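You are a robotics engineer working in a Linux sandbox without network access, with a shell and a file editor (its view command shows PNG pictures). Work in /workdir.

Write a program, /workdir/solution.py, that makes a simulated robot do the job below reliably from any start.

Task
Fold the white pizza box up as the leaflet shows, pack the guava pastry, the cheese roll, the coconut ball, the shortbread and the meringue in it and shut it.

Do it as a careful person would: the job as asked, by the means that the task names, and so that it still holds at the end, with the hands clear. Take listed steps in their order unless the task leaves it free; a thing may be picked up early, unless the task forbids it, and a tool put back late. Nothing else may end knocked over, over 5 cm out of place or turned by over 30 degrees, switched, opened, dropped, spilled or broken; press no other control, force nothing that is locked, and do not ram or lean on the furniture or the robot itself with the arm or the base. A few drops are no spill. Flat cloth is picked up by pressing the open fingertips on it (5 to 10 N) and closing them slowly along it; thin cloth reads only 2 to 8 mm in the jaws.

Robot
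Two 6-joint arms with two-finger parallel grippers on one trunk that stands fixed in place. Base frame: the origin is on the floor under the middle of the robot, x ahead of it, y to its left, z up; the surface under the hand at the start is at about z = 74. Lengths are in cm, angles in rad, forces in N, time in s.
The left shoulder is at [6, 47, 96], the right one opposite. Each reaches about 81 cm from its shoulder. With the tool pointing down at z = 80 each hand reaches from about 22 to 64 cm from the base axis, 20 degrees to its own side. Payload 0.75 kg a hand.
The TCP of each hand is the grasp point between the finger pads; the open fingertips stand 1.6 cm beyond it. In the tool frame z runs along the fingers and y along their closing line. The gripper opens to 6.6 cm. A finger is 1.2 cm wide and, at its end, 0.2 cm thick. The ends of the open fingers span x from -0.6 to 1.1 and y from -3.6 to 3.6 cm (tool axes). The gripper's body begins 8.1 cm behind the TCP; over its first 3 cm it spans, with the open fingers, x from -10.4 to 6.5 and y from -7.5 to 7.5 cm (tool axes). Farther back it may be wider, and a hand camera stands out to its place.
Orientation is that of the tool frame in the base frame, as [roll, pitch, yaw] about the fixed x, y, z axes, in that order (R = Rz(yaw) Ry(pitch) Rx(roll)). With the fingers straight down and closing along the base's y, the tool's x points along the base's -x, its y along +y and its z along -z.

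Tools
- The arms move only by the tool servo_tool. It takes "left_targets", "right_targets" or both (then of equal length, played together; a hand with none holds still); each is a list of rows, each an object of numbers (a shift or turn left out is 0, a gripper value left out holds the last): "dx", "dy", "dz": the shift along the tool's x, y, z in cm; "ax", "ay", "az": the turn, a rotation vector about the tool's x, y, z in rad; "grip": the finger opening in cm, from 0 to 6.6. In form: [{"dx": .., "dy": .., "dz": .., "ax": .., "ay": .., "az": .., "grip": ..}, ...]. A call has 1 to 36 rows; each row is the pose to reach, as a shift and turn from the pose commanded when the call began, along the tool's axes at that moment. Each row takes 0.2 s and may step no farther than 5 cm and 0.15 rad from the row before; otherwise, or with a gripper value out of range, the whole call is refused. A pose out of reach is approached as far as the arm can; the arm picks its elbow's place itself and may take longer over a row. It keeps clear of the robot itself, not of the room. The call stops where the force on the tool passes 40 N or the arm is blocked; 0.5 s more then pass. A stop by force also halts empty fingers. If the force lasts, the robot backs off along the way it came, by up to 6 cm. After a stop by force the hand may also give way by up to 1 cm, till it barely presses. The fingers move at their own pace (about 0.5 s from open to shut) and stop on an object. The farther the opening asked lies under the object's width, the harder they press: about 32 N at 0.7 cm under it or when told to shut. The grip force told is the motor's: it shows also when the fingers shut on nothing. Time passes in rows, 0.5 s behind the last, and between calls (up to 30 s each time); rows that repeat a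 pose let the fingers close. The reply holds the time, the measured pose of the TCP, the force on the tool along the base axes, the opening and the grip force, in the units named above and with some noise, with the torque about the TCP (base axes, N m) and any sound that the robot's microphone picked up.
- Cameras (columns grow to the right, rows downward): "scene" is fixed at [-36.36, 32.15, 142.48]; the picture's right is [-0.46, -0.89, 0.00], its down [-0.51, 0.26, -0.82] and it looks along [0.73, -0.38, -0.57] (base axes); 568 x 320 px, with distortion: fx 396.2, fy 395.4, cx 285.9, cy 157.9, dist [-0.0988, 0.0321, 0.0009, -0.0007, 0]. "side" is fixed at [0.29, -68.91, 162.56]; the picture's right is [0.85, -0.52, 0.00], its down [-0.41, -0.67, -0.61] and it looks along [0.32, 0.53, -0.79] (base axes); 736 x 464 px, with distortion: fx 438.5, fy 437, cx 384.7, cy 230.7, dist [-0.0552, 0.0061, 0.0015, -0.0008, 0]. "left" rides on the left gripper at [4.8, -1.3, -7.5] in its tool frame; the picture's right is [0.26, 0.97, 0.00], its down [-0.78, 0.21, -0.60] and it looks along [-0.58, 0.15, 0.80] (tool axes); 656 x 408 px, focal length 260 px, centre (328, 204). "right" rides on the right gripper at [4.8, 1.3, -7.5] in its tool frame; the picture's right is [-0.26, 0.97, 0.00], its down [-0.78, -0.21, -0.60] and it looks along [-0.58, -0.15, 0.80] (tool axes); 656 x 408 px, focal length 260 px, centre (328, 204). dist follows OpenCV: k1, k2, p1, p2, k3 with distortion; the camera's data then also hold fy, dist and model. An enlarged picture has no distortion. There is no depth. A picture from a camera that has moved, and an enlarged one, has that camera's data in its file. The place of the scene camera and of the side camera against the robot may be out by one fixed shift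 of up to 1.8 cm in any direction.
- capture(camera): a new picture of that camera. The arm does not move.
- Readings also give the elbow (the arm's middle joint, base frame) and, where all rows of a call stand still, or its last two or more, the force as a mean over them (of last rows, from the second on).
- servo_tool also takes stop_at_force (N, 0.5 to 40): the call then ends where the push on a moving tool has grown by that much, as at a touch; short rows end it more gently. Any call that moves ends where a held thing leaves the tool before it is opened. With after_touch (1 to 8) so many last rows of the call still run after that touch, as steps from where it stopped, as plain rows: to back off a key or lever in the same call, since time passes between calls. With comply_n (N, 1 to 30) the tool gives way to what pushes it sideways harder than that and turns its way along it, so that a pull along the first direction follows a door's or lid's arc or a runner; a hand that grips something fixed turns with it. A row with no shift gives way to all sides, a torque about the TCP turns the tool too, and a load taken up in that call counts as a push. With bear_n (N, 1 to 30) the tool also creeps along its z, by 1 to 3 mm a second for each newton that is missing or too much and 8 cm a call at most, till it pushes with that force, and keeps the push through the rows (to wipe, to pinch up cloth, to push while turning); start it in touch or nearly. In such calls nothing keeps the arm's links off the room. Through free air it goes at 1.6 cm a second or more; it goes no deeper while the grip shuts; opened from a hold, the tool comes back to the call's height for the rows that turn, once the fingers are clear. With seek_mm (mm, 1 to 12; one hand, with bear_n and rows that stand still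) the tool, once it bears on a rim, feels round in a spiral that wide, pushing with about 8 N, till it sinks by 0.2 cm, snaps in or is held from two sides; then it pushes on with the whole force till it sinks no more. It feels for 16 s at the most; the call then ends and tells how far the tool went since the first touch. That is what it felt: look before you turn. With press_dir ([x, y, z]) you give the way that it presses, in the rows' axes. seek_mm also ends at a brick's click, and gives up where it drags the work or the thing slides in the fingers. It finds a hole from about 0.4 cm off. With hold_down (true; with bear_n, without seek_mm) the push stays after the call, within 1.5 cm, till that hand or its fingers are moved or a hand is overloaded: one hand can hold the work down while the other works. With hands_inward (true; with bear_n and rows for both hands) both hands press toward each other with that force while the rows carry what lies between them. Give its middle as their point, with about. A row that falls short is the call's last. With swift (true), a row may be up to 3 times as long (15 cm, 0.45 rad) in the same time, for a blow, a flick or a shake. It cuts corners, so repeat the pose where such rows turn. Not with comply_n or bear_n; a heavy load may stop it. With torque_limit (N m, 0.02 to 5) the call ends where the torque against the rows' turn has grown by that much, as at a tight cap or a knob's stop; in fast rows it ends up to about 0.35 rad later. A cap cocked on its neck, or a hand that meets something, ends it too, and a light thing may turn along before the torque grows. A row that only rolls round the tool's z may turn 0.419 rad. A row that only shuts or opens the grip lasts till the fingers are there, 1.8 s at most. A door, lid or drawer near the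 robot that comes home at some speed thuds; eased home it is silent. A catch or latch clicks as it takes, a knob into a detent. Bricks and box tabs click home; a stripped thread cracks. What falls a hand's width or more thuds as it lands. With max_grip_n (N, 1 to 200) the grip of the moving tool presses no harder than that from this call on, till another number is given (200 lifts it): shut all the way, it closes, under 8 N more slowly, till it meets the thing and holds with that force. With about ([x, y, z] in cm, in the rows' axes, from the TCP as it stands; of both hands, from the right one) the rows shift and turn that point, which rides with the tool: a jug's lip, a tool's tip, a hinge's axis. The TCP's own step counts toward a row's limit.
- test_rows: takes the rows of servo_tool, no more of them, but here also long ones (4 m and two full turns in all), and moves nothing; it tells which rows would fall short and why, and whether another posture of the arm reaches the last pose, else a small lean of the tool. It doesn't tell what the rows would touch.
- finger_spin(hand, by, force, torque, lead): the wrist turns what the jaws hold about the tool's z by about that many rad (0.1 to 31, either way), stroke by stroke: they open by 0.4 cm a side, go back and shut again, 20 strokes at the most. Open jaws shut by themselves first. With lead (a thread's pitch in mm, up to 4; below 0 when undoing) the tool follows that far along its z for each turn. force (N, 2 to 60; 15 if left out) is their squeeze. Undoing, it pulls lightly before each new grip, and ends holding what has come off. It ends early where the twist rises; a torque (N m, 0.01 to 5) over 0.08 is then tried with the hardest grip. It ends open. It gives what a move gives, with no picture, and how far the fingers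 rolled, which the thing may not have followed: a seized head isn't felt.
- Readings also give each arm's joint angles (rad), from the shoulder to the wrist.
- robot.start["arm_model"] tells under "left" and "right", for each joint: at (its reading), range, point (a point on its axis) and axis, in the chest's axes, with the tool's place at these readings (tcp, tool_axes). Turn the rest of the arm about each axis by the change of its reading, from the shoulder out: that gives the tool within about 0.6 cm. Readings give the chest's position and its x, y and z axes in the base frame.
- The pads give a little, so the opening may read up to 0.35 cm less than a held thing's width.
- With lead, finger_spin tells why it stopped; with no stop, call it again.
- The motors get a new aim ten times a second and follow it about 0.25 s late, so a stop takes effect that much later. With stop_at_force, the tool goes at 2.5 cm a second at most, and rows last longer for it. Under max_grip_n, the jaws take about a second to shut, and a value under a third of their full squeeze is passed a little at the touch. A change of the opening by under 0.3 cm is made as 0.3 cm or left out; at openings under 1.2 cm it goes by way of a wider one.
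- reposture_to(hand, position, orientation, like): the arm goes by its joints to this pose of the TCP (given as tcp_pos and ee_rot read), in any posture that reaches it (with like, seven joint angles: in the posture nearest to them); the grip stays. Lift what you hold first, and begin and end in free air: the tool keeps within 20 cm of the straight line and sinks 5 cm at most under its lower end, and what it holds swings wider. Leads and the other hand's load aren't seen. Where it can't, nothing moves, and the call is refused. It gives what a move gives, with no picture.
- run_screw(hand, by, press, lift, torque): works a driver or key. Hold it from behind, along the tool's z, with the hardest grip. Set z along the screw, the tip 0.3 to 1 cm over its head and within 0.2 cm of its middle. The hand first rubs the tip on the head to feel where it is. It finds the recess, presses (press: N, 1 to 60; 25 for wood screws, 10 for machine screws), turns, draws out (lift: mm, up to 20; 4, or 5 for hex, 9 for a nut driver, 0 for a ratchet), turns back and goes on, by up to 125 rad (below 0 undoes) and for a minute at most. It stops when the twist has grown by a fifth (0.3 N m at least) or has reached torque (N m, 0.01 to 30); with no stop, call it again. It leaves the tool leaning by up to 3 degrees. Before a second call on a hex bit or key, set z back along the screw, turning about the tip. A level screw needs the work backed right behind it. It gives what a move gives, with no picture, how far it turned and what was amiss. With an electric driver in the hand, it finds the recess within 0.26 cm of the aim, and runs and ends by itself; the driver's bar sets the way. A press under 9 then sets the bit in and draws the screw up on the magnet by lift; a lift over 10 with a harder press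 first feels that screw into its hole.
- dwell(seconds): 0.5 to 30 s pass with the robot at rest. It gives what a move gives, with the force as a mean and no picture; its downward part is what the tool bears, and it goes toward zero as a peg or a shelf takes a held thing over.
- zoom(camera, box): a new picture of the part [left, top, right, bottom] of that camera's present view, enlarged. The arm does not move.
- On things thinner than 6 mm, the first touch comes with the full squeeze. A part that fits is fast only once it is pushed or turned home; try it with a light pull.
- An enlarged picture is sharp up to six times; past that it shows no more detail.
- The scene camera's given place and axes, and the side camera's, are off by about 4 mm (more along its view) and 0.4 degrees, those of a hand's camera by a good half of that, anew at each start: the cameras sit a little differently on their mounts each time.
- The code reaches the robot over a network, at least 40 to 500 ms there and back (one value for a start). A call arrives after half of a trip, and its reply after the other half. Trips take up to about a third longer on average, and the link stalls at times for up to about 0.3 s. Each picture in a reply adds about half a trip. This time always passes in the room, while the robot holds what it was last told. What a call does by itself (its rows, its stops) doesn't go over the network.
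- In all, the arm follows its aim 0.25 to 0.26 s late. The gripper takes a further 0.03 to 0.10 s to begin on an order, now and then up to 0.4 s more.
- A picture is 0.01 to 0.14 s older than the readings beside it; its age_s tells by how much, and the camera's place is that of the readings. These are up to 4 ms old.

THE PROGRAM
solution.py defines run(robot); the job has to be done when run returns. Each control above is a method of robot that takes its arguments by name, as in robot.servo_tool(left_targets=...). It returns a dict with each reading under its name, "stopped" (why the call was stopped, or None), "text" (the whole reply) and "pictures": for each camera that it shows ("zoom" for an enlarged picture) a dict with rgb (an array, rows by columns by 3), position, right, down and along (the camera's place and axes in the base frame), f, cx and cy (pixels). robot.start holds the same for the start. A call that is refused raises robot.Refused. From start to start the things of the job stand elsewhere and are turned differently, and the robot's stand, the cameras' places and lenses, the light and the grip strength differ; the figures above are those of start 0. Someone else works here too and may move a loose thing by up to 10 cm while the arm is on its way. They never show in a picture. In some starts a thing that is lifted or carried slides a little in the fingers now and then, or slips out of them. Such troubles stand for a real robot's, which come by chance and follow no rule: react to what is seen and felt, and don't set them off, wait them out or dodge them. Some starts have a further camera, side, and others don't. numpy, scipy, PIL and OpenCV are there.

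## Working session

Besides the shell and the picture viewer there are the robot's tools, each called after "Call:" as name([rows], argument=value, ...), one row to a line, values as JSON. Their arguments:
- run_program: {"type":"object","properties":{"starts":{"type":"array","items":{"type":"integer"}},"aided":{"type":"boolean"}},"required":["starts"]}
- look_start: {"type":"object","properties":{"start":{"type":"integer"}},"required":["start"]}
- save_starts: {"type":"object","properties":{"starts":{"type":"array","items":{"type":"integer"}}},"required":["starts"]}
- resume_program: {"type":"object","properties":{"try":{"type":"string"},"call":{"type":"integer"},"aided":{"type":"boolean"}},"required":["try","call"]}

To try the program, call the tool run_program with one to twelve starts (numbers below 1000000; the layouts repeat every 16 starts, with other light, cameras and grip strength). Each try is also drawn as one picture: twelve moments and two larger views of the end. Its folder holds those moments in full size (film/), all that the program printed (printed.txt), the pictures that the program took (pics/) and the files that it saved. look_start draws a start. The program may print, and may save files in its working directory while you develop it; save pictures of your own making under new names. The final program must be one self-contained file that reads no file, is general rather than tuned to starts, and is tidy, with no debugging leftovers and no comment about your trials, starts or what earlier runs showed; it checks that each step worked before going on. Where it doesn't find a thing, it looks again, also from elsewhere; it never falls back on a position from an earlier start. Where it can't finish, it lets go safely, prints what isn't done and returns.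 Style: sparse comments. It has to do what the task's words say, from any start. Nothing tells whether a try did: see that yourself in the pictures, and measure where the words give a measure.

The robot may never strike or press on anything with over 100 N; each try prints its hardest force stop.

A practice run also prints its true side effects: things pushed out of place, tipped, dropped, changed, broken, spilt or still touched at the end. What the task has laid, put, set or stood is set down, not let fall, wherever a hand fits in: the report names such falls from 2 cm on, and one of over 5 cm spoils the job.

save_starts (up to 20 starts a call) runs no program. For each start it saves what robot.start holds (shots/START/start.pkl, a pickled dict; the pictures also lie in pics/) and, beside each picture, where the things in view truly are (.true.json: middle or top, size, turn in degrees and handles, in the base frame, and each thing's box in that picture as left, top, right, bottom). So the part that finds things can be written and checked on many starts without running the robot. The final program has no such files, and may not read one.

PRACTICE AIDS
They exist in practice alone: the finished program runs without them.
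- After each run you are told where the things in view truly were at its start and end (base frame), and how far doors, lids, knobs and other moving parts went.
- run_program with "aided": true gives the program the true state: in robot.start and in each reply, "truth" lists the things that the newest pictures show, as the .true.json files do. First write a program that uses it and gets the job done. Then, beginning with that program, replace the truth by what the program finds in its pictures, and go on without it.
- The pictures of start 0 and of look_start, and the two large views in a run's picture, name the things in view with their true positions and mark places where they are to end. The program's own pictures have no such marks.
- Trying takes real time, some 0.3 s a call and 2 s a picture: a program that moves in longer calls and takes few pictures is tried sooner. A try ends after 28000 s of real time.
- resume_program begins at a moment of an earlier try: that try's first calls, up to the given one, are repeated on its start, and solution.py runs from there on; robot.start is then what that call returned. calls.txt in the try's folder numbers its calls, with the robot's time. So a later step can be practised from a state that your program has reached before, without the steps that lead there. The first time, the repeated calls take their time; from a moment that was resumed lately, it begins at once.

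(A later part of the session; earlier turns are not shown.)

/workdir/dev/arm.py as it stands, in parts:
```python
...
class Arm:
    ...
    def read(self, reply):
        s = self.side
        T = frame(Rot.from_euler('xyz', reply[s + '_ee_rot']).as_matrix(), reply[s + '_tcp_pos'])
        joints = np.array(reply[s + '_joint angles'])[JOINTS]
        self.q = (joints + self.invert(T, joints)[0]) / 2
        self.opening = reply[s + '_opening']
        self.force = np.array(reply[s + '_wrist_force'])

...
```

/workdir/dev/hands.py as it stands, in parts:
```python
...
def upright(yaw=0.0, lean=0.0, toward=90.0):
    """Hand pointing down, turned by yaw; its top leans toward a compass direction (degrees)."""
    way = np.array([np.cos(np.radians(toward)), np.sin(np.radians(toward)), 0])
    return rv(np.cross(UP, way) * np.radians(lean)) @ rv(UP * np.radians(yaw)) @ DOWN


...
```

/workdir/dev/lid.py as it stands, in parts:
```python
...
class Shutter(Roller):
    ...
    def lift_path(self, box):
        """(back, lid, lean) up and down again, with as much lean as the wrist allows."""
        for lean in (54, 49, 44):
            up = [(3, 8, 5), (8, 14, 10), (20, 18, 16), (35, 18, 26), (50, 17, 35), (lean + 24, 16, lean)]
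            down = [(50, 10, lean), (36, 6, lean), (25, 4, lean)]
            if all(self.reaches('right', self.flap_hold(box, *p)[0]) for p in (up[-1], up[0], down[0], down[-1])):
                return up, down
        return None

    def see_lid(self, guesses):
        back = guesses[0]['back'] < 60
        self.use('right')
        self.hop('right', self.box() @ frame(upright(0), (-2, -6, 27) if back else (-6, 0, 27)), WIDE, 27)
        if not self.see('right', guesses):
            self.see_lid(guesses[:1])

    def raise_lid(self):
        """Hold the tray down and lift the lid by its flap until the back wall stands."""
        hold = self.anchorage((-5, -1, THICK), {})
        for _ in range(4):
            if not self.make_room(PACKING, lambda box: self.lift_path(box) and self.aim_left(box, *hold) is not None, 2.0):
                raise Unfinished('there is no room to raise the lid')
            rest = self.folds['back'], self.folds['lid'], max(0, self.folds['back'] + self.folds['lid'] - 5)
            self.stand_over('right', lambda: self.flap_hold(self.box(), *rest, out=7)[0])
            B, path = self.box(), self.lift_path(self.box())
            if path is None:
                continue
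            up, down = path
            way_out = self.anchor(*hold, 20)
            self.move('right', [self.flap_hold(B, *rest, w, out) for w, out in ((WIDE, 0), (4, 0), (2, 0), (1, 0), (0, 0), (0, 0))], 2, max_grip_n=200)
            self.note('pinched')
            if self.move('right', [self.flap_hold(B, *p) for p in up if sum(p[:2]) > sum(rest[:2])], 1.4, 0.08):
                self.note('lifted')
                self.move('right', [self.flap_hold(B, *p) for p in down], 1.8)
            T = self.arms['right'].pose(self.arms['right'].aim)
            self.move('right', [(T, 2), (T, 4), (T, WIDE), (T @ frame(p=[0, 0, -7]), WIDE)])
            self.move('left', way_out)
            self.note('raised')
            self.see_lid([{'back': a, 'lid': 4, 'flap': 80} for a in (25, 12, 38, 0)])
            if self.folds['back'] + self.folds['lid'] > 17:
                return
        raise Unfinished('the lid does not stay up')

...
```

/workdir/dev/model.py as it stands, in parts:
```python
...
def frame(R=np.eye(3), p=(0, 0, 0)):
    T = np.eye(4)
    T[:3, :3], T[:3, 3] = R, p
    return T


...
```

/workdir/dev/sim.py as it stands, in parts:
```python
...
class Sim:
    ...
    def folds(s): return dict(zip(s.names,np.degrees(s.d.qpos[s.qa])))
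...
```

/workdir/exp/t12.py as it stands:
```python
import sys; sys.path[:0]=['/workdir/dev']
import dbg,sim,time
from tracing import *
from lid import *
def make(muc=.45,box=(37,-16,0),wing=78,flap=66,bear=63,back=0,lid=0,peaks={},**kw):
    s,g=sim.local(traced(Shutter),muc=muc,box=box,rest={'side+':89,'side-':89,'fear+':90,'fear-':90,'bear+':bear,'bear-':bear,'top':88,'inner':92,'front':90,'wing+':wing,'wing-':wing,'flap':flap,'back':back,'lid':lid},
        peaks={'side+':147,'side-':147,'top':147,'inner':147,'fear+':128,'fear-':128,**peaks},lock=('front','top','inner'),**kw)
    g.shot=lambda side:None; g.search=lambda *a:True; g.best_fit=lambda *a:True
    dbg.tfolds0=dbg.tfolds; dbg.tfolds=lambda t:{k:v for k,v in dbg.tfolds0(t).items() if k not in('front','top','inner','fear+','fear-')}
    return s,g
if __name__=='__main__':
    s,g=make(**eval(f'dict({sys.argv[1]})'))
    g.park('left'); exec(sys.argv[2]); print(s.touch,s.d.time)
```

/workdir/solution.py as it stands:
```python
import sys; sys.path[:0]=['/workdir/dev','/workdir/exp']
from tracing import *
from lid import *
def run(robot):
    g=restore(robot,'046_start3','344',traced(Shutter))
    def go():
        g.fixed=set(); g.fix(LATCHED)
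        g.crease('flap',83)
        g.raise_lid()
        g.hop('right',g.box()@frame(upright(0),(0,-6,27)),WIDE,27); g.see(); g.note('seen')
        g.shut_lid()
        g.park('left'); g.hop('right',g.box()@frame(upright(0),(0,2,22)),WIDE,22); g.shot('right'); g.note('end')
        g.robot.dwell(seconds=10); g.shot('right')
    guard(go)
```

```bash
cd /workdir; cat dev/pack.py dev/pastry.py; cat runs/037_start3/solution.py
```

```text
from lid import *
from pastry import *

INSIDE = np.array([[-9.9, -8.5], [9.9, 7.7]])
PLACES = np.array([(x, y) for x in (-6.2, 0, 6.2) for y in (3.4, -4.2)])
SPOTS = np.stack(np.meshgrid(np.arange(-7.7, 7.8, 0.7), np.arange(-6.3, 5.7, 0.7)), -1).reshape(-1, 2)
LEANS = (0, 10, 18, 25, 31, 37, 43)
CARRYING, GENTLE = 6.0, 3.0


class Relief:
    """The heights of the box and the pastries, widened by a margin."""
    CELL, CORNER = 0.2, np.array([0.0, -100.0])

    def __init__(self, box, folds, pastries, margin):
        self.z = np.zeros((500, 800), np.float32)
        for name, F in list(panel_frames(folds).items())[1:]:
            poly, (n, d) = np.array(PANELS[name][3]), PRISMS[name]
            P = np.stack(np.meshgrid(*(np.arange(a, b, 0.12) for a, b in zip(poly.min(0), poly.max(0))), (-0.13, 0.13)), -1).reshape(-1, 3)
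            P = apply(box @ F, P[(P @ n.T < d + 0.01).all(1)])
            np.maximum.at(self.z, self.cells(P), P[:, 2] - TABLE)
        for name, place in pastries.items():
            for ring in pastry_points(name, place).reshape(-1, len(COMPASS), 3):
                top = cv2.fillConvexPoly(np.zeros_like(self.z), np.c_[self.cells(ring)[::-1]].astype(np.int32), ring[0, 2] - TABLE + 0.5)
                self.z = np.maximum(self.z, top)
        k = 2 * round(margin / self.CELL) + 1
        self.z = cv2.dilate(self.z, cv2.getStructuringElement(cv2.MORPH_ELLIPSE, (k, k)))
        self.z += margin * (self.z > 0)

    def cells(self, P):
        ij = np.clip(((P[..., :2] - self.CORNER) / self.CELL).round().astype(int), 0, np.array(self.z.shape) - 1)
        return ij[..., 0], ij[..., 1]

    def clears(self, P):
        return (P[..., 2] - TABLE > self.z[self.cells(P)]).all(-1)


def grasp(place, yaw, lean):
    """The hand's pose round a pastry, leaning back toward its camera."""
    R, rise = upright(yaw, lean, yaw + 180), 0.45 + 0.45 * np.sin(np.radians(lean))
    return frame(R, np.array([*place[:2], TABLE + FOOT + rise]) + 0.5 * R[:, 2] * [1, 1, 0])


def hand_points(T, opening):
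    return apply(T, np.vstack([HULL[::2], fingers(opening)]))


class Packer(Shutter):
    def __init__(self, robot):
        super().__init__(robot)
        self.loose, self.packed, self.vacated = {}, {}, []

    def pastries(self, but=None):
        B = self.box()
        inside = {n: np.r_[apply(B, [*p[:2], 0])[:2], p[2] + self.x[BOX][2]] for n, p in self.packed.items()}
        return {n: p for n, p in {**self.loose, **inside}.items() if n != but}

    def reliefs(self, but):
        return [Relief(self.box(), self.folds, self.pastries(but), margin) for margin in (0.2, 0.5, 0.9)]

    def picks(self, side, name, lean, reliefs):
        """Yaws at which a hand can take a pastry, each with a cost."""
        width, length, radius = PASTRIES[name][:3]
        place, arm = self.loose[name], self.arms[side]
        period, found = 10 if 2 * radius == length else 90 if width == length else 180, {}
        for turn in range(0, 360, 10):
            yaw, askew = np.degrees(place[2]) + 90 + turn, min(turn % period, -turn % period)
            T = grasp(place, yaw, lean)
            room = askew <= 20 and arm.slack(T) > 0.8 and sum(r.clears(hand_points(T, min(WIDE, width + 1.8))) for r in reliefs)
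            if room and self.reaches(side, T) and self.reaches(side, raised(T, CARRYING)):
                found[yaw] = 0.8 * (3 - room) + 0.3 * max(0, 3 - arm.slack(T)) + askew ** 2 / 300
        return found

    def puts(self, name, lean, reliefs):
        """Places and yaws at which a pastry can be let go in the box, cheapest first."""
        width, B, found = PASTRIES[name][0], self.box(), []
        free = [p for p in PLACES if all(np.linalg.norm(p - q[:2]) > 3.5 for q in self.packed.values())]
        away = np.linalg.norm(SPOTS[:, None] - (free or PLACES), axis=2).min(1)
        spots = apply(B, np.c_[SPOTS, 0 * away]) * [1, 1, 0]
        for yaw in np.degrees(self.x[BOX][2]) + np.arange(0, 360, 15):
            body = pastry_points(name, (0, 0, np.radians(yaw - 90)))
            P = np.vstack([hand_points(grasp((0, 0), yaw, lean), width + 0.9), body + 0.1 * UP])
            flat = (body @ B[:3, :3])[:, :2]
            fits = np.flatnonzero(((SPOTS + flat.min(0) > INSIDE[0]) & (SPOTS + flat.max(0) < INSIDE[1])).all(1))
            for relief, cost in zip(reliefs, (3, 0.7, 0)):
                fits = fits[relief.clears(spots[fits, None] + P[P[:, 2] < TABLE + 15])]
                found += [(cost + 0.6 * away[i] ** 1.5, spots[i], yaw) for i in fits]
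        return sorted(found, key=lambda f: f[0])

    def first_put(self, side, lean, puts):
        """The cheapest of these puts that a hand reaches."""
        for cost, spot, yaw in puts:
            T = grasp(spot, yaw, lean)
            slack = self.arms[side].slack(T)
            if slack > 1.2 and self.reaches(side, T) and self.reaches(side, raised(T, CARRYING)):
                return cost + (0.08 * min(slack, 12) if side == 'left' else 0.8), spot, yaw
        return None

    def plan_carry(self, name, relay=None):
        """The best hand, lean and yaw to take a pastry with, and where and at what yaw to put it."""
        reliefs, plans = self.reliefs(name), []
        for lean in LEANS:
            if plans and min(p[0] for p in plans) < 0.07 * lean:
                break
            picks = {side: self.picks(side, name, lean, reliefs) for side in CAL}
            if relay is not None:
                puts = [(0, relay, yaw) for yaw in range(0, 360, 15)
                        if reliefs[1].clears(np.vstack([hand_points(grasp(relay, yaw, lean), WIDE), pastry_points(name, (*relay, np.radians(yaw - 90)))]))]
            else:
                puts = self.puts(name, lean, reliefs) if any(picks.values()) else []
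            for side in filter(picks.get, CAL):
                put = self.first_put(side, lean, puts)
                if put:
                    more, yaw = min((c + abs((y - put[2] + 180) % 360 - 180) / 200, y) for y, c in picks[side].items())
                    plans.append((put[0] + more + 0.07 * lean, side, lean, yaw, *put[1:]))
        return min(plans, key=lambda p: p[0])[1:] if plans else None

    def spot(self, side, view=None):
        """Note the pastries that a hand's camera shows, in the box or outside it."""
        view = view or self.shot(side)
        seen = spot_pastries(view, self.arms[side].camera(), self.hidden(side, view))
        for name, place in list(seen.items()):
            if place[3] > 0.22 and any(np.linalg.norm(place[:2] - p[:2]) < 2 for p in self.pastries(name).values()):
                del seen[name]
                continue
            for other, p in self.pastries().items():
                if other == name or np.linalg.norm(place[:2] - p[:2]) < 2:
                    self.loose.pop(other, None), self.packed.pop(other, None)
            P = apply(inv(self.box()), pastry_points(name, place))[:, :2]
            if ((P > INSIDE[0] - 0.6) & (P < INSIDE[1] + 0.6)).all():
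                self.packed[name] = np.r_[P.mean(0), place[2] - self.x[BOX][2]]
            else:
                self.loose[name] = place[:3]
        self.note_seen(side, seen)
        return seen

    def note_seen(self, side, seen):
        pass

    def look_at(self, side, point, turn=0.0, distance=31.0):
        """Point a hand's camera at a place on the table, if the arm can."""
        x, y = np.array(point) - self.arms[side].point[1][:2]
        yaw = np.degrees(np.arctan2(y, x))
        for lean in (0, 12, 24):
            R = upright(yaw + turn, lean, yaw + 180)
            T = frame(R, np.array([*point, TABLE]) - R @ (MOUNT[side][:3, 3] - TIP + distance * np.array([-0.3, 0, 0.95])))
            if self.arms[side].slack(T) > 3 and self.reaches(side, T):
                self.use(side)
                self.hop(side, T, WIDE, 18)
                return True
        return False

    def find_pastries(self):
        """Look over the table, and in and round the box, until every pastry is accounted for."""
        middle = self.x[BOX][:2]
        places = [('left', p) for p in ((44, 13), (54, 6), (36, 24), (54, 22), middle + [0, 13])]
        places += [('right', middle + d) for d in ((0, 0), (14, 4), (-6, 10), (16, -14), (-4, -22))]
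        for turn, distance in ((0, 31), (70, 27), (-70, 24)):
            for side, point in places:
                if len(self.pastries()) == len(PASTRIES):
                    return
                if self.look_at(side, point, turn, distance):
                    self.spot(side)

    def close_in(self, side, name, lean, yaw, trust):
        """Stand over a pastry and measure it. Gives the pose to grasp it in, or None if it isn't there."""
        first = self.loose[name]
        period = np.pi / (1 + (name == 'guava pastry')) if 2 * PASTRIES[name][2] != PASTRIES[name][1] else 1e-3

        def aim():
            turned = (self.loose[name][2] - first[2] + period / 2) % period - period / 2
            return grasp(self.loose[name], yaw + np.degrees(turned), lean), abs(turned)

        for back in (9.0, 4.8, 9.0):
            self.hop(side, aim()[0] @ frame(p=[0, 0, -back]), WIDE, 8 * (back > 5))
            seen = name in self.spot(side)
            if not seen and back > 5 and not trust:
                self.loose.pop(name, None)
            if name not in self.loose or np.linalg.norm((self.loose[name] - first)[:2]) > 2 or aim()[1] > 0.3:
                return None
            if seen and back < 5:
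                break
        return aim()[0]

    def reach_down(self, side, above, T, opening=None):
        self.move(side, [(above, opening)], 2)
        self.learn(side)
        return self.move(side, [(above, opening), (T, opening)], 1.2)

    def set_down(self, side, T):
        arm = self.arms[side]
        self.reach_down(side, raised(T, 1.5), T)
        held = arm.opening > 1.2
        opening = min(WIDE, arm.opening + 0.9)
        self.note('down', side)
        self.move(side, [(T, opening)] * 3 + [(raised(T, 2), opening), (raised(T, CARRYING), opening)], 1.5)
        self.load = None
        return held

    def carry(self, name, plan, trust, relay=False):
        side, lean, take, spot, yaw = plan
        arm, (width, length, *_) = self.arms[side], PASTRIES[name]
        self.use(side)
        T = self.close_in(side, name, lean, take, trust)
        if T is None or not self.reaches(side, T):
            return
        self.reach_down(side, T @ frame(p=[0, 0, -3.5]), T, min(WIDE, width + 1.8))
        self.move(side, [(T, 0)] * 11, max_grip_n=GENTLE)
        self.note('taken', side)
        origin = self.loose.pop(name)
        if not 1.2 < arm.opening < min(6.3, width + 1.3):
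            self.move(side, [(T, WIDE)] * 3 + [(raised(T, CARRYING), WIDE)])
            return
        self.move(side, [(raised(T, 1), 0), (raised(T, CARRYING), 0)], 1.5)
        self.load = side
        for attempt in range(4):
            if arm.opening > 1.2:
                self.hop(side, raised(grasp(spot, yaw, lean), CARRYING + 7 * (attempt == 2)), None, CARRYING)
            self.note('carried', side)
            if arm.opening < 1.2:
                self.load = None
                return
            B = self.box()
            if not relay and not self.glance(side, drift=0.5):
                continue
            moved = np.linalg.norm(gap(B, self.box()) * [1, 1, 0, 0, 0, 10]) > 1.2
            if not moved:
                place = self.box() @ inv(B) @ grasp(spot, yaw, lean)
                if self.set_down(side, place) and not relay:
                    self.packed[name] = np.r_[apply(inv(B), [*spot[:2], 0])[:2], np.radians(yaw - 90) - self.x[BOX][2]]
                    self.vacated.append(origin[:2])
                self.hop(side, raised(place, CARRYING + 4), WIDE)
                self.spot(side)
                return
            put = self.first_put(side, lean, self.puts(name, lean, self.reliefs(name)))
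            if put is None:
                break
            _, spot, yaw = put
        self.hop(side, raised(T, CARRYING), None, CARRYING)
        self.set_down(side, T)
        self.park('left')
        self.overview()

    def check_packed(self):
        """Look into the box; a pastry that doesn't show there is looked for outside."""
        seen = set()
        for turn in (0, 60, -60):
            if seen != set(PASTRIES) and self.look_at('right', self.x[BOX][:2], turn, 29) and self.see():
                seen |= set(self.spot('right', self.seen[0]))
        doubtful = {n: self.packed.pop(n) for n in set(self.packed) - seen}
        self.find_pastries()
        self.packed.update({n: p for n, p in doubtful.items() if n not in self.pastries()})
        return not self.loose

    def pack(self):
        tries = dict.fromkeys(PASTRIES, 0)
        for _ in range(22):
            if len(self.packed) == len(PASTRIES) and self.check_packed():
                return
            self.find_pastries()
            shoulder = self.arms['left'].point[1][:2]
            names = sorted(self.loose, key=lambda n: -max(60, np.linalg.norm(self.loose[n][:2] - shoulder)) - PASTRIES[n][1] + 3 * tries[n])
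            name, plan = next(((n, p) for n in names for p in [self.plan_carry(n)] if p), (None, None))
            relay = plan is None
            if relay:
                spots = sorted(self.vacated, key=lambda p: np.linalg.norm(p - self.arms['right'].point[1][:2]))
                name, plan = next(((n, p) for n in names for s in spots[:3] if np.linalg.norm(s - self.loose[n][:2]) > 4
                                   for p in [self.plan_carry(n, s)] if p), (None, None))
            if plan is None:
                break
            self.note(f'plan {name} {plan[:2]} {plan[2]:.0f} {plan[4]:.0f} {np.round(plan[3][:2], 1)}')
            self.carry(name, plan, tries[name] % 3 == 2, relay)
            tries[name] += 1
        if len(self.packed) < len(PASTRIES):
            raise Unfinished('not packed: ' + ', '.join(n for n in PASTRIES if n not in self.packed))
from scene import *

FOOT = 0.4
# name: (width, length, corner radius, (height, inset) of its outlines, colour)
PASTRIES = {'guava pastry': (4.8, 4.8, 0.5, ((0, 0.05), (1.0, 0), (1.7, 0.5), (2.1, 1.3)), 'golden'),
            'cheese roll': (2.9, 6.7, 1.2, ((0, 0.5), (0.5, 0.1), (1.0, 0), (1.7, 0.3), (2.2, 1.1)), 'golden'),
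            'coconut ball': (3.8, 3.8, 1.9, ((0, 0.6), (0.6, 0.1), (1.2, 0), (1.9, 0.2), (2.5, 0.7), (2.9, 1.5)), 'golden'),
            'shortbread': (5.2, 5.2, 2.6, ((0, 0.05), (1.1, 0.05), (1.5, 0.3)), 'golden'),
            'meringue': (4.2, 4.2, 2.1, ((0, 0.3), (0.6, 0.05), (1.4, 0.5), (3.0, 2.0)), 'pink')}
COMPASS = np.array([(np.cos(a), np.sin(a)) for a in (np.arange(24) + 0.5) * np.pi / 12])


def pastry_points(name, place):
    width, length, radius, outlines, _ = PASTRIES[name]
    half, rings = np.array([width, length]) / 2, []
    for z, inset in outlines:
        r = max(radius - inset, 0)
        rings.append(np.c_[np.sign(COMPASS) * (half - inset - r) + r * COMPASS, np.full(len(COMPASS), z)])
    return apply(frame(rv(UP * place[2]), (*place[:2], TABLE + FOOT)), np.vstack(rings))


def tints(view):
    """How golden and how pink each pixel is."""
    r, g, b = np.moveaxis(np.log(cv2.GaussianBlur(view.rgb.astype(np.float32), (0, 0), 1.0) + 12), 2, 0)
    return {'golden': g - b + 0.3 * np.maximum(r - g, 0), 'pink': r + b - 2 * g + 0.12 * (g - 5.5)}, r - g, g


def outlines(tint, hidden, levels, contrast):
    """Outlines of patches that stand out from their surroundings, each cut at about half its height."""
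    for level in levels:
        mask = cv2.morphologyEx((tint > level).astype(np.uint8), cv2.MORPH_OPEN, np.ones((3, 3), np.uint8))
        for contour in cv2.findContours(mask & ~hidden, cv2.RETR_LIST, cv2.CHAIN_APPROX_NONE)[0]:
            if not -30000 < cv2.contourArea(contour, True) < -150:
                continue
            inside = cv2.fillConvexPoly(np.zeros_like(mask), cv2.convexHull(contour), 1)
            near, far = (cv2.dilate(inside, np.ones((k, k), np.uint8)) > 0 for k in (5, 13))
            low, high = np.percentile(tint[far & ~near], 65), np.percentile(tint[inside > 0], 60)
            if high - low > contrast and 0.2 < (level - low) / (high - low) < 0.6 and (near & (hidden > 0)).sum() < 12:
                yield contour[:, 0], inside > 0


def spot_pastries(view, pose, hidden):
    """The pastries that a picture shows whole: name -> (x, y, turn, misfit)."""
    eye, level = pose[:3, 3], TABLE + FOOT + 1

    def flat(rays):
        return eye[:2] + rays[:, :2] * (level - eye[2]) / np.minimum(rays[:, 2:], -0.05)

    colours, red, bright = tints(view)
    hidden = np.pad(hidden[2:-2, 2:-2], 2, constant_values=1)
    terms, found = np.c_[COMPASS, np.ones(len(COMPASS))], {}
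    for colour, levels, contrast in (('golden', np.arange(0.1, 0.7, 0.05), 0.14), ('pink', np.arange(-0.2, 0.16, 0.02), 0.05)):
        for contour, inside in outlines(colours[colour], hidden, levels, contrast):
            P = flat(view.rays(pose, contour))
            reach, middle = (P @ COMPASS.T).max(0), P.mean(0)
            near = 12 < middle[0] < 78 and -60 < middle[1] < 44 and np.linalg.norm(middle - eye[:2]) < 1.5 * (eye[2] - level)
            warm = np.median(bright[inside]) > 4.4 and np.percentile(red[inside], 80) > 0.04
            if not (near and warm) or np.ptp(P, axis=0).max() > 10 or (colour == 'pink' and np.median(colours['golden'][inside]) > 0.26):
                continue
            fits = []
            for name, (width, length, radius, _, own) in PASTRIES.items():
                for turn in np.radians(np.arange(0, 1 if 2 * radius == length else 90 if width == length else 180, 3)) if own == colour else ():
                    off = reach - (flat(pastry_points(name, (*middle, turn)) - eye) @ COMPASS.T).max(0)
                    shift = terms.T @ off / (terms ** 2).sum(0)
                    fits.append((np.std(off - terms @ shift) + 0.5 * abs(shift[2]), name, *(middle + shift[:2]), turn))
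            misfit, name, *place = min(fits)
            if misfit < min(0.42, found.get(name, [1])[-1]):
                found[name] = np.array([*place, misfit])
    return {n: p for n, p in found.items() if not any(q[3] < p[3] and np.linalg.norm((p - q)[:2]) < 2 for q in found.values())}
import sys; sys.path[:0]=['/workdir/dev','/workdir/exp']
from tracing import *
from roll import *
def run(robot):
    g=traced(Roller)(Counted(robot))
    def go():
        g.survey()
        for n in('side+','side-'): g.crease(n,78,147)
        for n in('fear+','bear+','bear-','fear-'): g.tuck_ear(n)
        g.crease('top',73); g.crease('front',37)
        g.ready_to_roll(); g.roll_in()
        g.stand_over('right',lambda:g.lookout('front'),height=11)
    guard(go)
```

```bash
cd /workdir; python3 - <<'E'
import re
s=open('dev/lid.py').read()
s=s.replace("(lean + 24, 16, lean)]","(79, 15, lean)]")
s=s.replace("""    def see_lid(self, guesses):
        back = guesses[0]['back'] < 60
        self.use('right')
        self.hop('right', self.box() @ frame(upright(0), (-2, -6, 27) if back else (-6, 0, 27)), WIDE, 27)
        if not self.see('right', guesses):
            self.see_lid(guesses[:1])
""","""    def see_lid(self, guesses):
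        self.use('right')
        for _ in range(2):
            self.hop('right', self.box() @ frame(upright(0), (-2, -6, 27) if guesses[0]['back'] < 60 else (-6, 0, 27)), WIDE, 27)
            if self.see('right', guesses):
                return
""")
s=s.replace("self.folds['lid'] > 17:","self.folds['lid'] > 13:")
open('dev/lid.py','w').write(s)
E
cat dev/sim.py | head -150; time python3 exp/t12.py "box=(32,-9,0),bear=84,wing=83,flap=83,load=0" "g.see();g.raise_lid();g.see();g.shut_lid()"; cut -c1-230 log.txt
```

```text
"""Local stand-in built from my own measurements; for designing motions only."""
import mujoco, pickle, copy
from arm import *
from util import truth as layout_truth
def fmt(v): return ' '.join(f'{x:.6g}' for x in np.ravel(v))
def quat(R): q=Rot.from_matrix(R).as_quat(); return fmt(np.r_[q[3],q[:3]])
FING=[(x,y,z) for z,xs,ys in((1.6,(-.21,.8),(0,.2)),(-3.4,(-1.96,1.79),(.47,2.4)),(-5,(-2.4,2.1),(.62,3.0)),(-8,(-2.4,2.0),(.9,3.0))) for x in xs for y in ys]
class Refused(Exception): pass
class Sim:
    Refused=Refused
    def __init__(s,start=11,box=(39.5,-35,0),rest={},k=.8,mu=.62,mut=.45,muc=.45,kear=None,klid=None,extra='',soft=.5,peaks={},strength={'inner':1.1},lock=(),load=0):
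        st=pickle.load(open(f'/workdir/shots/{start}/start.pkl','rb')); s.start=st
        s.arms={a:Arm(a,st) for a in('left','right')}
        meshes=''.join(f'<mesh name="{n}" vertex="{fmt([[x/100,y/100,z/100] for x,y in v[3] for z in(-.14,.14)])}"/>' for n,v in PANELS.items())
        meshes+=''.join(f'<mesh name="f{g}" vertex="{fmt(np.array(FING)*[1,g,1]/100)}"/>' for g in(1,-1))
        s.k={}
        PARTS={'base':[[(-11.15,-9.65),(11.15,-9.65),(11.15,8.75),(-11.15,8.75)]]+[[(a,c),(b,c),(b,d),(a,d)] for a,b,c,d in((-11.15,11.15,9.2,9.65),(-4.34,4.34,8.75,9.2),(7.96,11.15,8.75,9.2),(-11.15,-7.96,8.75,9.2))],
               'inner':[PANELS['inner'][3]]+[[(g*4.4,19.6),(g*7.9,19.6),(g*7.75,20.02),(g*4.55,20.02)] for g in(1,-1)]}
        for n,ps in PARTS.items(): meshes+=''.join(f'<mesh name="{n}{i}" vertex="{fmt([[x/100,y/100,z/100] for x,y in p for z in(-.14,.14)])}"/>' for i,p in enumerate(ps))
        def geoms(n): return ''.join(f'<geom name="{m if i else n}" type="mesh" mesh="{m}" density="1800" friction="{muc}" contype="1" conaffinity="3"/>' for i,m in enumerate([f'{n}{i}' for i in range(len(PARTS[n]))] if n in PARTS else [n]))
        def panel(n):
            par,pt,way,poly=PANELS[n]; j='<freejoint name="box"/>'
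            if par:
                a=np.array(poly); on=a[abs((a-pt)@way)<.12]; ln=np.ptp(on@[way[1],-way[0]])
                s.k[n]=kk=(kear if kear and 'ear' in n else klid if klid and n in('back','lid') else k*ln/18.8*strength.get(n,1))*0.573
                j=f'<joint name="{n}" pos="{fmt([pt[0]/100,pt[1]/100,0])}" axis="{way[1]} {-way[0]} 0" stiffness="{kk}" damping="{kk*.012}" armature="4e-4" range="-.7 2.7" frictionloss="{5 if n in lock else kk*.026}" solreffriction="0.003 1" solimpfriction=".999 .999 .001"/>'
            pos=f'pos="{box[0]/100} {box[1]/100} 0.7414" quat="{quat(rv([0,0,np.radians(box[2])]))}"' if not par else ''
            return f'<body name="{n}" {pos}>{j}{geoms(n)}'+(f'<geom type="sphere" size=".001" mass="{load*9.81}" contype="0" conaffinity="0"/>' if load and not par else '')+''.join(panel(c) for c in PANELS if PANELS[c][0]==n)+'</body>'
        def armxml(a):
            A=s.arms[a]; x=''
            for i in range(6):
                K=STIFFNESS[i]/100; J=[.3,.8,.6,.1,.3,.02][i]
                x+=f'<body gravcomp="1"><inertial pos="{fmt(A.point[i]/100)}" mass=".05" diaginertia="1e-4 1e-4 1e-4"/><joint name="{a}{i}" pos="{fmt(A.point[i]/100)}" axis="{fmt(A.axis[i])}" ref="{A.at[i]}" armature="{J}" damping="{2*np.sqrt(K*J)*1.2}" frictionloss="{K*A.band[i]*.8}" solreffriction="0.004 1" solimpfriction=".99 .99 .001"/>'
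            c=f'contype="2" conaffinity="7" priority="1" friction="{mu}"'
            x+=f'<body name="{a}hand" gravcomp="1" pos="{fmt(A.home[:3,3]/100)}" quat="{quat(A.home[:3,:3])}"><geom name="{a}palm" type="box" size=".035 .075 .015" pos="-0.005 0 -.096" mass=".3" {c}/><geom name="{a}cam" type="box" size=".014 .014 .014" pos=".051 {.013 if a=="right" else -.013} -.085" mass=".01" {c}/><geom name="{a}dcam" type="box" size=".033 .024 .024" pos="-.072 0 -.122" mass=".01" {c}/><geom name="{a}back" type="box" size=".035 .035 .06" pos="0 0 -.17" mass=".01" {c}/>'
            for g in(1,-1): x+=f'<body name="{a}f{g}" gravcomp="1"><joint name="{a}f{g}" type="slide" axis="0 {g} 0" armature=".5" damping="80" frictionloss=".5"/><geom name="{a}f{g}" type="mesh" mesh="f{g}" mass=".05" {c}/></body>'
            return x+'</body>'*7
        xml=f'''<mujoco><compiler angle="radian"/><option timestep="0.001" gravity="0 0 -1" integrator="implicitfast" cone="elliptic" impratio="10"><flag multiccd="enable"/></option>
<default><geom solref="0.004 1" solimp=".95 .99 .001"/></default><asset>{meshes}</asset><worldbody><geom name="table" type="plane" size="2 2 .1" pos="0 0 .74" priority="2" friction="{mut}" contype="4" conaffinity="3"/>
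<geom name="platform" type="box" size=".15 .7 .04" pos="0.01 0 .87" contype="4" conaffinity="3"/>{extra}{panel('base')}{armxml('left')}{armxml('right')}</worldbody>
<contact>{''.join(f'<exclude body1="{a}f1" body2="{a}f-1"/>' for a in s.arms)}</contact><equality>{''.join(f'<joint joint1="{a}f1" joint2="{a}f-1" solref="0.003 1" solimp=".99 .99 .001"/>' for a in s.arms)}</equality></mujoco>'''
        s.m=m=mujoco.MjModel.from_xml_string(xml); s.d=d=mujoco.MjData(m)
        s.names=[n for n in PANELS if n!='base']; s.qa=np.array([m.joint(n).qposadr[0] for n in s.names])
        s.ji=np.array([m.joint(n).id for n in s.names]); s.k0=m.jnt_stiffness[s.ji].copy(); s.soft=soft; s.hook=None
        s.peak=np.array([np.radians((peaks.get(n) or (rest[n]+7.5)/.57) if rest.get(n) else 16.5) for n in s.names])
        d.qpos[s.qa]=[np.radians(rest.get(n,0)) for n in s.names]
        s.J={a:(np.array([m.joint(f'{a}{i}').qposadr[0] for i in range(6)]),np.array([m.joint(f'{a}{i}').dofadr[0] for i in range(6)])) for a in s.arms}
        s.G={a:(np.array([m.joint(f'{a}f{g}').qposadr[0] for g in(1,-1)]),np.array([m.joint(f'{a}f{g}').dofadr[0] for g in(1,-1)])) for a in s.arms}
        s.cmd={}; s.grip={}; s.gcur={}; s.gmax={}; s.gf={}; s.tau={}; s.T={}
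        for a,A in s.arms.items():
            d.qpos[s.J[a][0]]=A.q; d.qpos[s.G[a][0]]=.033; s.cmd[a]=A.q.copy(); s.grip[a]=s.gcur[a]=6.6; s.gmax[a]=32; s.T[a]=A.chain(A.q)[0]
        s.n=0; s.frames=[]; s.touch={}; s.locked=False; s.step(100)
    def put(s,a,q):
        s.d.qpos[s.J[a][0]]=q; s.cmd[a]=q.copy(); s.T[a]=s.arms[a].chain(q)[0]
    def step(s,n,to={}):
        m,d=s.m,s.d; q0={a:s.cmd[a].copy() for a in to}
        for i in range(n//2):
            for a in s.arms:
                if a in to: s.cmd[a]=q0[a]+(to[a]-q0[a])*(2*i+2)/n
                s.tau[a]=d.qfrc_applied[s.J[a][1]]=STIFFNESS/100*(s.cmd[a]-d.qpos[s.J[a][0]])
                s.gcur[a]+=min(.026,max(-.026,s.grip[a]-s.gcur[a]))
                s.gf[a]=f=min(32,max(-s.gmax[a],46*(s.gcur[a]-200*d.qpos[s.G[a][0][0]]))); d.qfrc_applied[s.G[a][1]]=f
            if i%5==0:
                s.peak=np.maximum(s.peak,d.qpos[s.qa])
                m.qpos_spring[s.qa]=r=.53*(s.peak-np.radians(16.5)); m.jnt_stiffness[s.ji]=s.k0*np.radians(16.5)/(s.peak-r)
            mujoco.mj_step(m,d,2)
            if s.hook and i%50==49: s.hook(s)
        for c in s.contacts():
            if any(k in c[0]+c[1] for k in('palm','cam','tback','platform')) or('left' in c[0]+c[1] and 'right' in c[0]+c[1]): s.touch[c[:2]]=max(s.touch.get(c[:2],0),c[2])
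        s.frames.append((d.time,d.qpos.copy()))
    def contacts(s,least=.3):
        out={}; f=np.zeros(6)
        for i in range(s.d.ncon):
            c=s.d.contact[i]; mujoco.mj_contactForce(s.m,s.d,i,f); k=(s.m.geom(c.geom1).name,s.m.geom(c.geom2).name); out[k]=out.get(k,0)+f[0]
        return [(*k,round(v,1)) for k,v in out.items() if v>least]
    def forces(s,geom):
        B=s.boxframe(); f=np.zeros(6); out={}
        for i in range(s.d.ncon):
            c=s.d.contact[i]; n=(s.m.geom(c.geom1).name,s.m.geom(c.geom2).name)
            if geom in n:
                mujoco.mj_contactForce(s.m,s.d,i,f); w=B[:3,:3].T@(c.frame.reshape(3,3).T@f[:3])*(1 if n[0]==geom else -1); o=n[1] if n[0]==geom else n[0]
                if f[0]>.05: e=out.setdefault(o,[np.zeros(3),np.zeros(3),0,np.zeros(3)]); e[0]+=w; e[1]+=apply(inv(B),c.pos*100)*f[0]; e[2]+=f[0]; e[3]+=B[:3,:3].T@c.frame[:3]*(1 if n[0]==geom else -1)*f[0]
        return {o:(e[0],e[1]/e[2],e[3]/e[2]) for o,e in out.items()}
    def folds(s): return dict(zip(s.names,np.degrees(s.d.qpos[s.qa])))
    def boxframe(s):
        b=s.d.body('base'); return frame(b.xmat.reshape(3,3).copy(),b.xpos*100)@frame(p=[0,0,-.14])
    def wrench(s,a):
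        J=s.arms[a].chain(s.d.qpos[s.J[a][0]])[1]*np.array([.01]*3+[1]*3)[:,None]; return -np.linalg.solve(J.T,s.tau[a])
    def reply(s,stopped=None):
        r={'stopped':stopped,'text':stopped or '','clock':s.d.time,'pictures':{}}
        for a,A in s.arms.items():
            q=s.d.qpos[s.J[a][0]]; T=A.chain(q)[0]; w=s.wrench(a)
            r.update({a+'_tcp_pos':T[:3,3],a+'_ee_rot':Rot.from_matrix(T[:3,:3]).as_euler('xyz'),a+'_joint angles':np.insert(q,2,0),a+'_wrist_force':w[:3],a+'_ft_torque':w[3:],a+'_opening':round(200*s.d.qpos[s.G[a][0][0]],2),a+'_grip_force':round(max(0,-s.gf[a]),1)})
        B=s.boxframe(); r['truth']=[{'name':'white pizza box','centre':np.round(B[:3,3]+[0,0,.14],1).tolist(),'yaw':np.degrees(np.arctan2(B[1,0],B[0,0]))+180,'tilt':round(np.degrees(np.arccos(min(1,B[2,2]))))}]
        from dbg import NAMES
        f=s.folds(); r['truth']+=[{'name':'white pizza box '+k,'now':float(f[v])} for k,v in NAMES.items()]
        return r
    def dwell(s,seconds): s.step(int(seconds*1000)); return s.reply()
    def servo_tool(s,left_targets=None,right_targets=None,max_grip_n=None,**kw):
        s.n+=1; rows={a:r for a,r in(('left',left_targets),('right',right_targets)) if r}; T0={a:s.T[a] for a in rows}
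        for a in rows:
            if max_grip_n: s.gmax[a]=min(32,max_grip_n)
            P=[frame()]+[frame(rv([r['ax'],r['ay'],r['az']]),[r['dx'],r['dy'],r['dz']]) for r in rows[a]]
            for p,q in zip(P,P[1:]):
                e=gap(p,q)
                if np.linalg.norm(e[:3])>5 or np.linalg.norm(e[3:])>.15 or len(P)>37: raise Refused(str(e))
        for k in range(len(next(iter(rows.values())))):
            to={}
            for a in rows:
                r=rows[a][k]; s.T[a]=T0[a]@frame(rv([r['ax'],r['ay'],r['az']]),[r['dx'],r['dy'],r['dz']]); to[a]=s.arms[a].invert(s.T[a],s.cmd[a])[0]; s.grip[a]=r['grip']
            s.step(200,to)
            for a in rows:
                J=s.arms[a].chain(s.d.qpos[s.J[a][0]])[1]*np.array([.01]*3+[1]*3)[:,None]
                if np.linalg.norm(np.linalg.solve(J.T,s.tau[a]-(s.m.dof_damping*s.d.qvel)[s.J[a][1]])[:3])>45:
                    for b in rows: s.put(b,s.d.qpos[s.J[b][0]].copy())
                    s.step(400); return s.reply('force limit')
        s.step(400); return s.reply()
    def film(s,times,views=((0,0),),name='/workdir/v.png',centre=(0,8,5),scale=11,size=260,cols=6):
        d=mujoco.MjData(s.m); tiles=[]; ts=np.array([f[0] for f in s.frames]); B0=None
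        for t in times:
            d.qpos[:]=s.frames[abs(ts-t).argmin()][1]; mujoco.mj_kinematics(s.m,d); b=d.body('base')
            if B0 is None: B0=frame(rv([0,0,np.arctan2(b.xmat[3],b.xmat[0])]),[*(b.xpos[:2]*100),74])
            for az,el in views:
                im=np.full((size,size,3),255,np.uint8); R=rv([0,0,np.radians(az)])@rv([0,np.radians(el),0]); ex,ey=R[:,1]*-1,-R[:,2]
                px=lambda P:(np.c_[(P-centre)@ex,(P-centre)@ey]*scale*8+size*4).astype(np.int32)
                if el==0: cv2.line(im,(0,int(size/2+centre[2]*scale)),(size,int(size/2+centre[2]*scale)),(0,160,160))
                def body(n,P,col):
                    b=d.body(n); cv2.polylines(im,[cv2.convexHull(px(apply(inv(B0)@frame(b.xmat.reshape(3,3),b.xpos*100),P)))],True,col,1,cv2.LINE_AA,3)
                for n,v in PANELS.items(): body(n,[[x,y,z] for x,y in v[3] for z in(-.14,.14)],(200,120,0) if 'ear' in n else (170,170,170) if 'side' in n else (0,150,0) if 'wing' in n else (0,0,0))
                for a,col in(('right',(220,0,0)),('left',(0,0,220))):
                    for g in(1,-1): body(f'{a}f{g}',np.array(FING)*[1,g,1],col)
                    body(a+'hand',[[x,y,z] for x in(-4,3) for y in(-7.5,7.5) for z in(-11.1,-8.1)],col); body(a+'hand',[[x,y,z] for x in(-10.4,-4) for y in(-2.4,2.4) for z in(-14.6,-9.8)],col)
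                cv2.putText(im,f'{t:.1f}',(3,12),0,.4,(0,0,0)); im[-1]=im[:,-1]=0; tiles.append(im)
        while len(tiles)%cols: tiles.append(tiles[0]*0+255)
        cv2.imwrite(name,np.vstack([np.hstack(tiles[i:i+cols]) for i in range(0,len(tiles),cols)])[...,::-1])
def local(cls,**kw):
    import dbg
    dbg.LOG=__import__('sys').stdout; dbg.save=lambda g:None
    s=Sim(**kw); s.start=dict(s.start,**s.reply()); g=cls(s)
    from rig import BOX,FOLD,FOLDS
    def look(*a,**k):
        B=s.boxframe(); g.x[BOX]=[B[0,3],B[1,3],np.arctan2(B[1,0],B[0,0])]; f=s.folds(); g.x[FOLD]=[f[n] for n in FOLDS]; g.seen=(None,None); return True
    g.look=g.see=look; look(); g.room=np.full((170,320),50.); g.table_edge=15.; g.robot=s; return s,g
shifted   #5 t11 r (7.9 -3.0 8.0) (14.5 -3.0 8.0) e(0.0 0.0 0.2) F(-4 -3 -5) w6.60/0 box(31.9 -9.4 -0.2 0.0 0.0) flap=83 side+=89 side-=89 bear+=84 bear-=84 wing+=83 wing-=83
anchor (-90, 12, 90) #8 t20 l (-5.0 -0.9 0.4) (-5.0 -0.9 0.4) e(0.0 0.1 -0.1) F(4 -10 22) w0.00/0 box(31.9 -9.4 -0.2 0.0 0.0) flap=83 side+=89 side-=89 bear+=84 bear-=84 wing+=83 wing-=83
pinched   #9 t22 r (5.0 -32.7 1.6) (5.0 -33.0 1.6) e(-0.0 -0.1 -0.0) F(3 1 7) w0.27/12 box(31.9 -9.4 -0.2 0.0 0.0) flap=88 side+=89 side-=89 bear+=84 bear-=84 wing+=83 wing-=83
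lifted    #10 t29 r (4.9 -8.2 24.0) (4.9 -8.3 24.2) e(-0.1 -0.0 -0.1) F(-15 -23 -7) w0.27/13 box(31.9 -9.4 -0.3 0.0 0.0) back=78 lid=16 flap=45 side+=89 side-=89 bear+=89 bear-=89 wing+=83 wing-=83
raised    #13 t37 r (5.0 -21.7 14.9) (5.0 -26.4 19.5) e(-0.0 0.1 -0.0) F(-2 -3 -6) w6.60/0 box(31.9 -9.4 -0.2 0.0 0.0) back=22 lid=7 flap=82 side+=89 side-=89 bear+=84 bear-=84 wing+=83 wing-=83
anchor (-90, 30, 90) #17 t47 l (-0.5 9.2 5.3) (-0.5 9.2 5.3) e(-0.0 0.1 -0.0) F(2 -2 19) w-0.00/0 box(31.9 -9.4 -0.2 0.0 0.0) back=22 lid=7 flap=82 side+=89 side-=89 bear+=84 bear-=84 wing+=83 wing-=83
behind    #18 t52 r (0.0 -35.8 4.9) (0.0 -35.8 4.9) e(0.0 -0.0 -0.0) F(-6 4 9) w-0.00/0 box(31.9 -9.4 -0.2 0.0 0.0) back=22 lid=7 flap=82 side+=89 side-=89 bear+=84 bear-=84 wing+=83 wing-=83
over      #19 t59 r (0.2 -3.0 17.1) (0.2 -3.0 17.1) e(0.2 -0.1 0.0) F(-7 -8 3) w-0.00/0 box(31.9 -9.4 -0.2 0.1 0.0) back=89 lid=31 flap=82 side+=89 side-=89 bear+=89 bear-=89 wing+=83 wing-=83
wings     #20 t62 r (0.2 2.7 11.2) (0.2 2.7 11.2) e(0.2 -0.0 0.1) F(-6 -10 4) w-0.00/0 box(31.9 -9.4 -0.2 0.0 0.0) back=91 lid=63 flap=82 side+=89 side-=89 bear+=90 bear-=90 wing+=86 wing-=86
tucked    #21 t65 l (-0.4 8.3 9.8) (-0.4 8.3 9.8) e(0.1 -0.0 0.1) F(-6 12 3) w0.00/0 box(31.9 -9.4 -0.3 0.0 0.0) back=89 lid=65 flap=97 side+=89 side-=89 bear+=89 bear-=89 wing+=86 wing-=86
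lowered   #22 t69 r (0.4 4.1 8.3) (0.4 4.1 8.3) e(0.4 0.1 1.1) F(-10 -17 18) w0.01/0 box(32.1 -9.2 -0.2 0.0 0.0) back=91 lid=76 flap=96 side+=89 side-=89 bear+=90 bear-=90 wing+=86 wing-=86
pressed   #24 t73 r (0.8 4.9 8.2) (0.8 4.9 8.3) e(0.8 0.8 2.5) F(-3 -9 36) w-0.10/0 box(32.6 -8.4 -0.2 0.0 0.0) back=91 lid=76 flap=96 side+=89 side-=89 bear+=90 bear-=90 wing+=86 wing-=86
shut      #26 t77 r (-0.0 -1.1 25.3) (-0.0 -6.8 22.0) e(-0.0 -0.1 -0.1) F(-1 0 -7) w6.60/0 box(32.5 -8.2 -0.1 0.0 0.0) back=54 lid=49 flap=82 side+=89 side-=89 bear+=87 bear-=87 wing+=83 wing-=83
seen      #28 t82 r (-6.6 2.1 27.0) (-6.6 -4.5 27.0) e(0.0 -0.0 -0.0) F(-7 -13 -6) w6.60/0 box(32.5 -8.2 -0.1 0.0 0.0) back=25 lid=27 flap=82 side+=89 side-=89 bear+=83 bear-=83 wing+=83 wing-=83
anchor (-90, 30, 90) #30 t87 l (-0.5 9.2 5.3) (-0.5 9.2 5.3) e(-0.0 0.1 -0.0) F(3 -3 19) w-0.00/0 box(32.5 -8.2 -0.1 0.0 0.0) back=25 lid=27 flap=82 side+=89 side-=89 bear+=83 bear-=83 wing+=83 wing-=83
behind    #31 t91 r (0.0 -35.8 4.9) (0.0 -35.8 4.9) e(0.0 -0.0 0.0) F(-6 3 9) w-0.00/0 box(32.5 -8.2 -0.1 0.0 0.0) back=25 lid=27 flap=82 side+=89 side-=89 bear+=83 bear-=83 wing+=83 wing-=83
over      #32 t98 r (0.1 -3.0 17.0) (0.1 -3.0 17.0) e(0.1 -0.1 -0.0) F(-8 -8 2) w-0.00/0 box(32.5 -8.2 -0.1 0.0 0.0) back=67 lid=58 flap=82 side+=89 side-=89 bear+=88 bear-=88 wing+=83 wing-=83
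wings     #33 t102 r (4.8 1.2 15.8) (4.8 1.2 15.8) e(0.0 0.0 0.0) F(0 -2 2) w-0.00/0 box(35.0 -7.7 8.5 0.9 5.0) back=77 lid=57 flap=81 side+=92 side-=92 bear+=141 bear-=141 wing+=88 wing-=88 force limit
tucked    #34 t105 l (-0.4 8.2 9.8) (-0.4 8.2 9.8) e(0.1 -0.1 0.1) F(-6 10 3) w0.00/0 box(34.2 -4.6 12.3 0.0 0.0) back=70 lid=58 flap=81 side+=89 side-=89 bear+=88 bear-=88 wing+=82 wing-=82
lowered   #35 t109 r (1.3 4.1 8.5) (1.3 4.2 8.5) e(1.3 0.2 1.3) F(-2 -10 16) w-0.02/0 box(33.3 -5.3 8.6 0.0 0.0) back=85 lid=78 flap=112 side+=89 side-=89 bear+=89 bear-=89 wing+=86 wing-=86
pressed   #37 t112 r (-0.6 3.9 4.8) (-0.6 3.9 4.9) e(-0.6 -0.2 -0.9) F(3 3 8) w-0.04/0 box(32.6 -5.5 8.7 0.0 0.0) back=87 lid=94 flap=86 side+=89 side-=89 bear+=89 bear-=89 wing+=87 wing-=87
shut      #39 t117 r (-0.3 -0.9 25.1) (-0.3 -6.6 21.8) e(-0.3 0.2 -0.3) F(2 3 -5) w6.60/0 box(32.6 -5.5 8.7 0.0 0.0) back=87 lid=94 flap=86 side+=89 side-=89 bear+=89 bear-=89 wing+=87 wing-=87
seen      #41 t121 r (-6.2 1.7 26.8) (-7.2 -4.8 26.8) e(-0.3 0.2 -0.2) F(-9 -13 -6) w6.60/0 box(32.6 -5.5 8.7 0.0 0.0) back=87 lid=94 flap=86 side+=89 side-=89 bear+=89 bear-=89 wing+=87 wing-=87
{} 121.30000000021514
real	0m25.886s
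user	0m24.451s
sys	0m0.250s
cut: log.txt: No such file or directory
```

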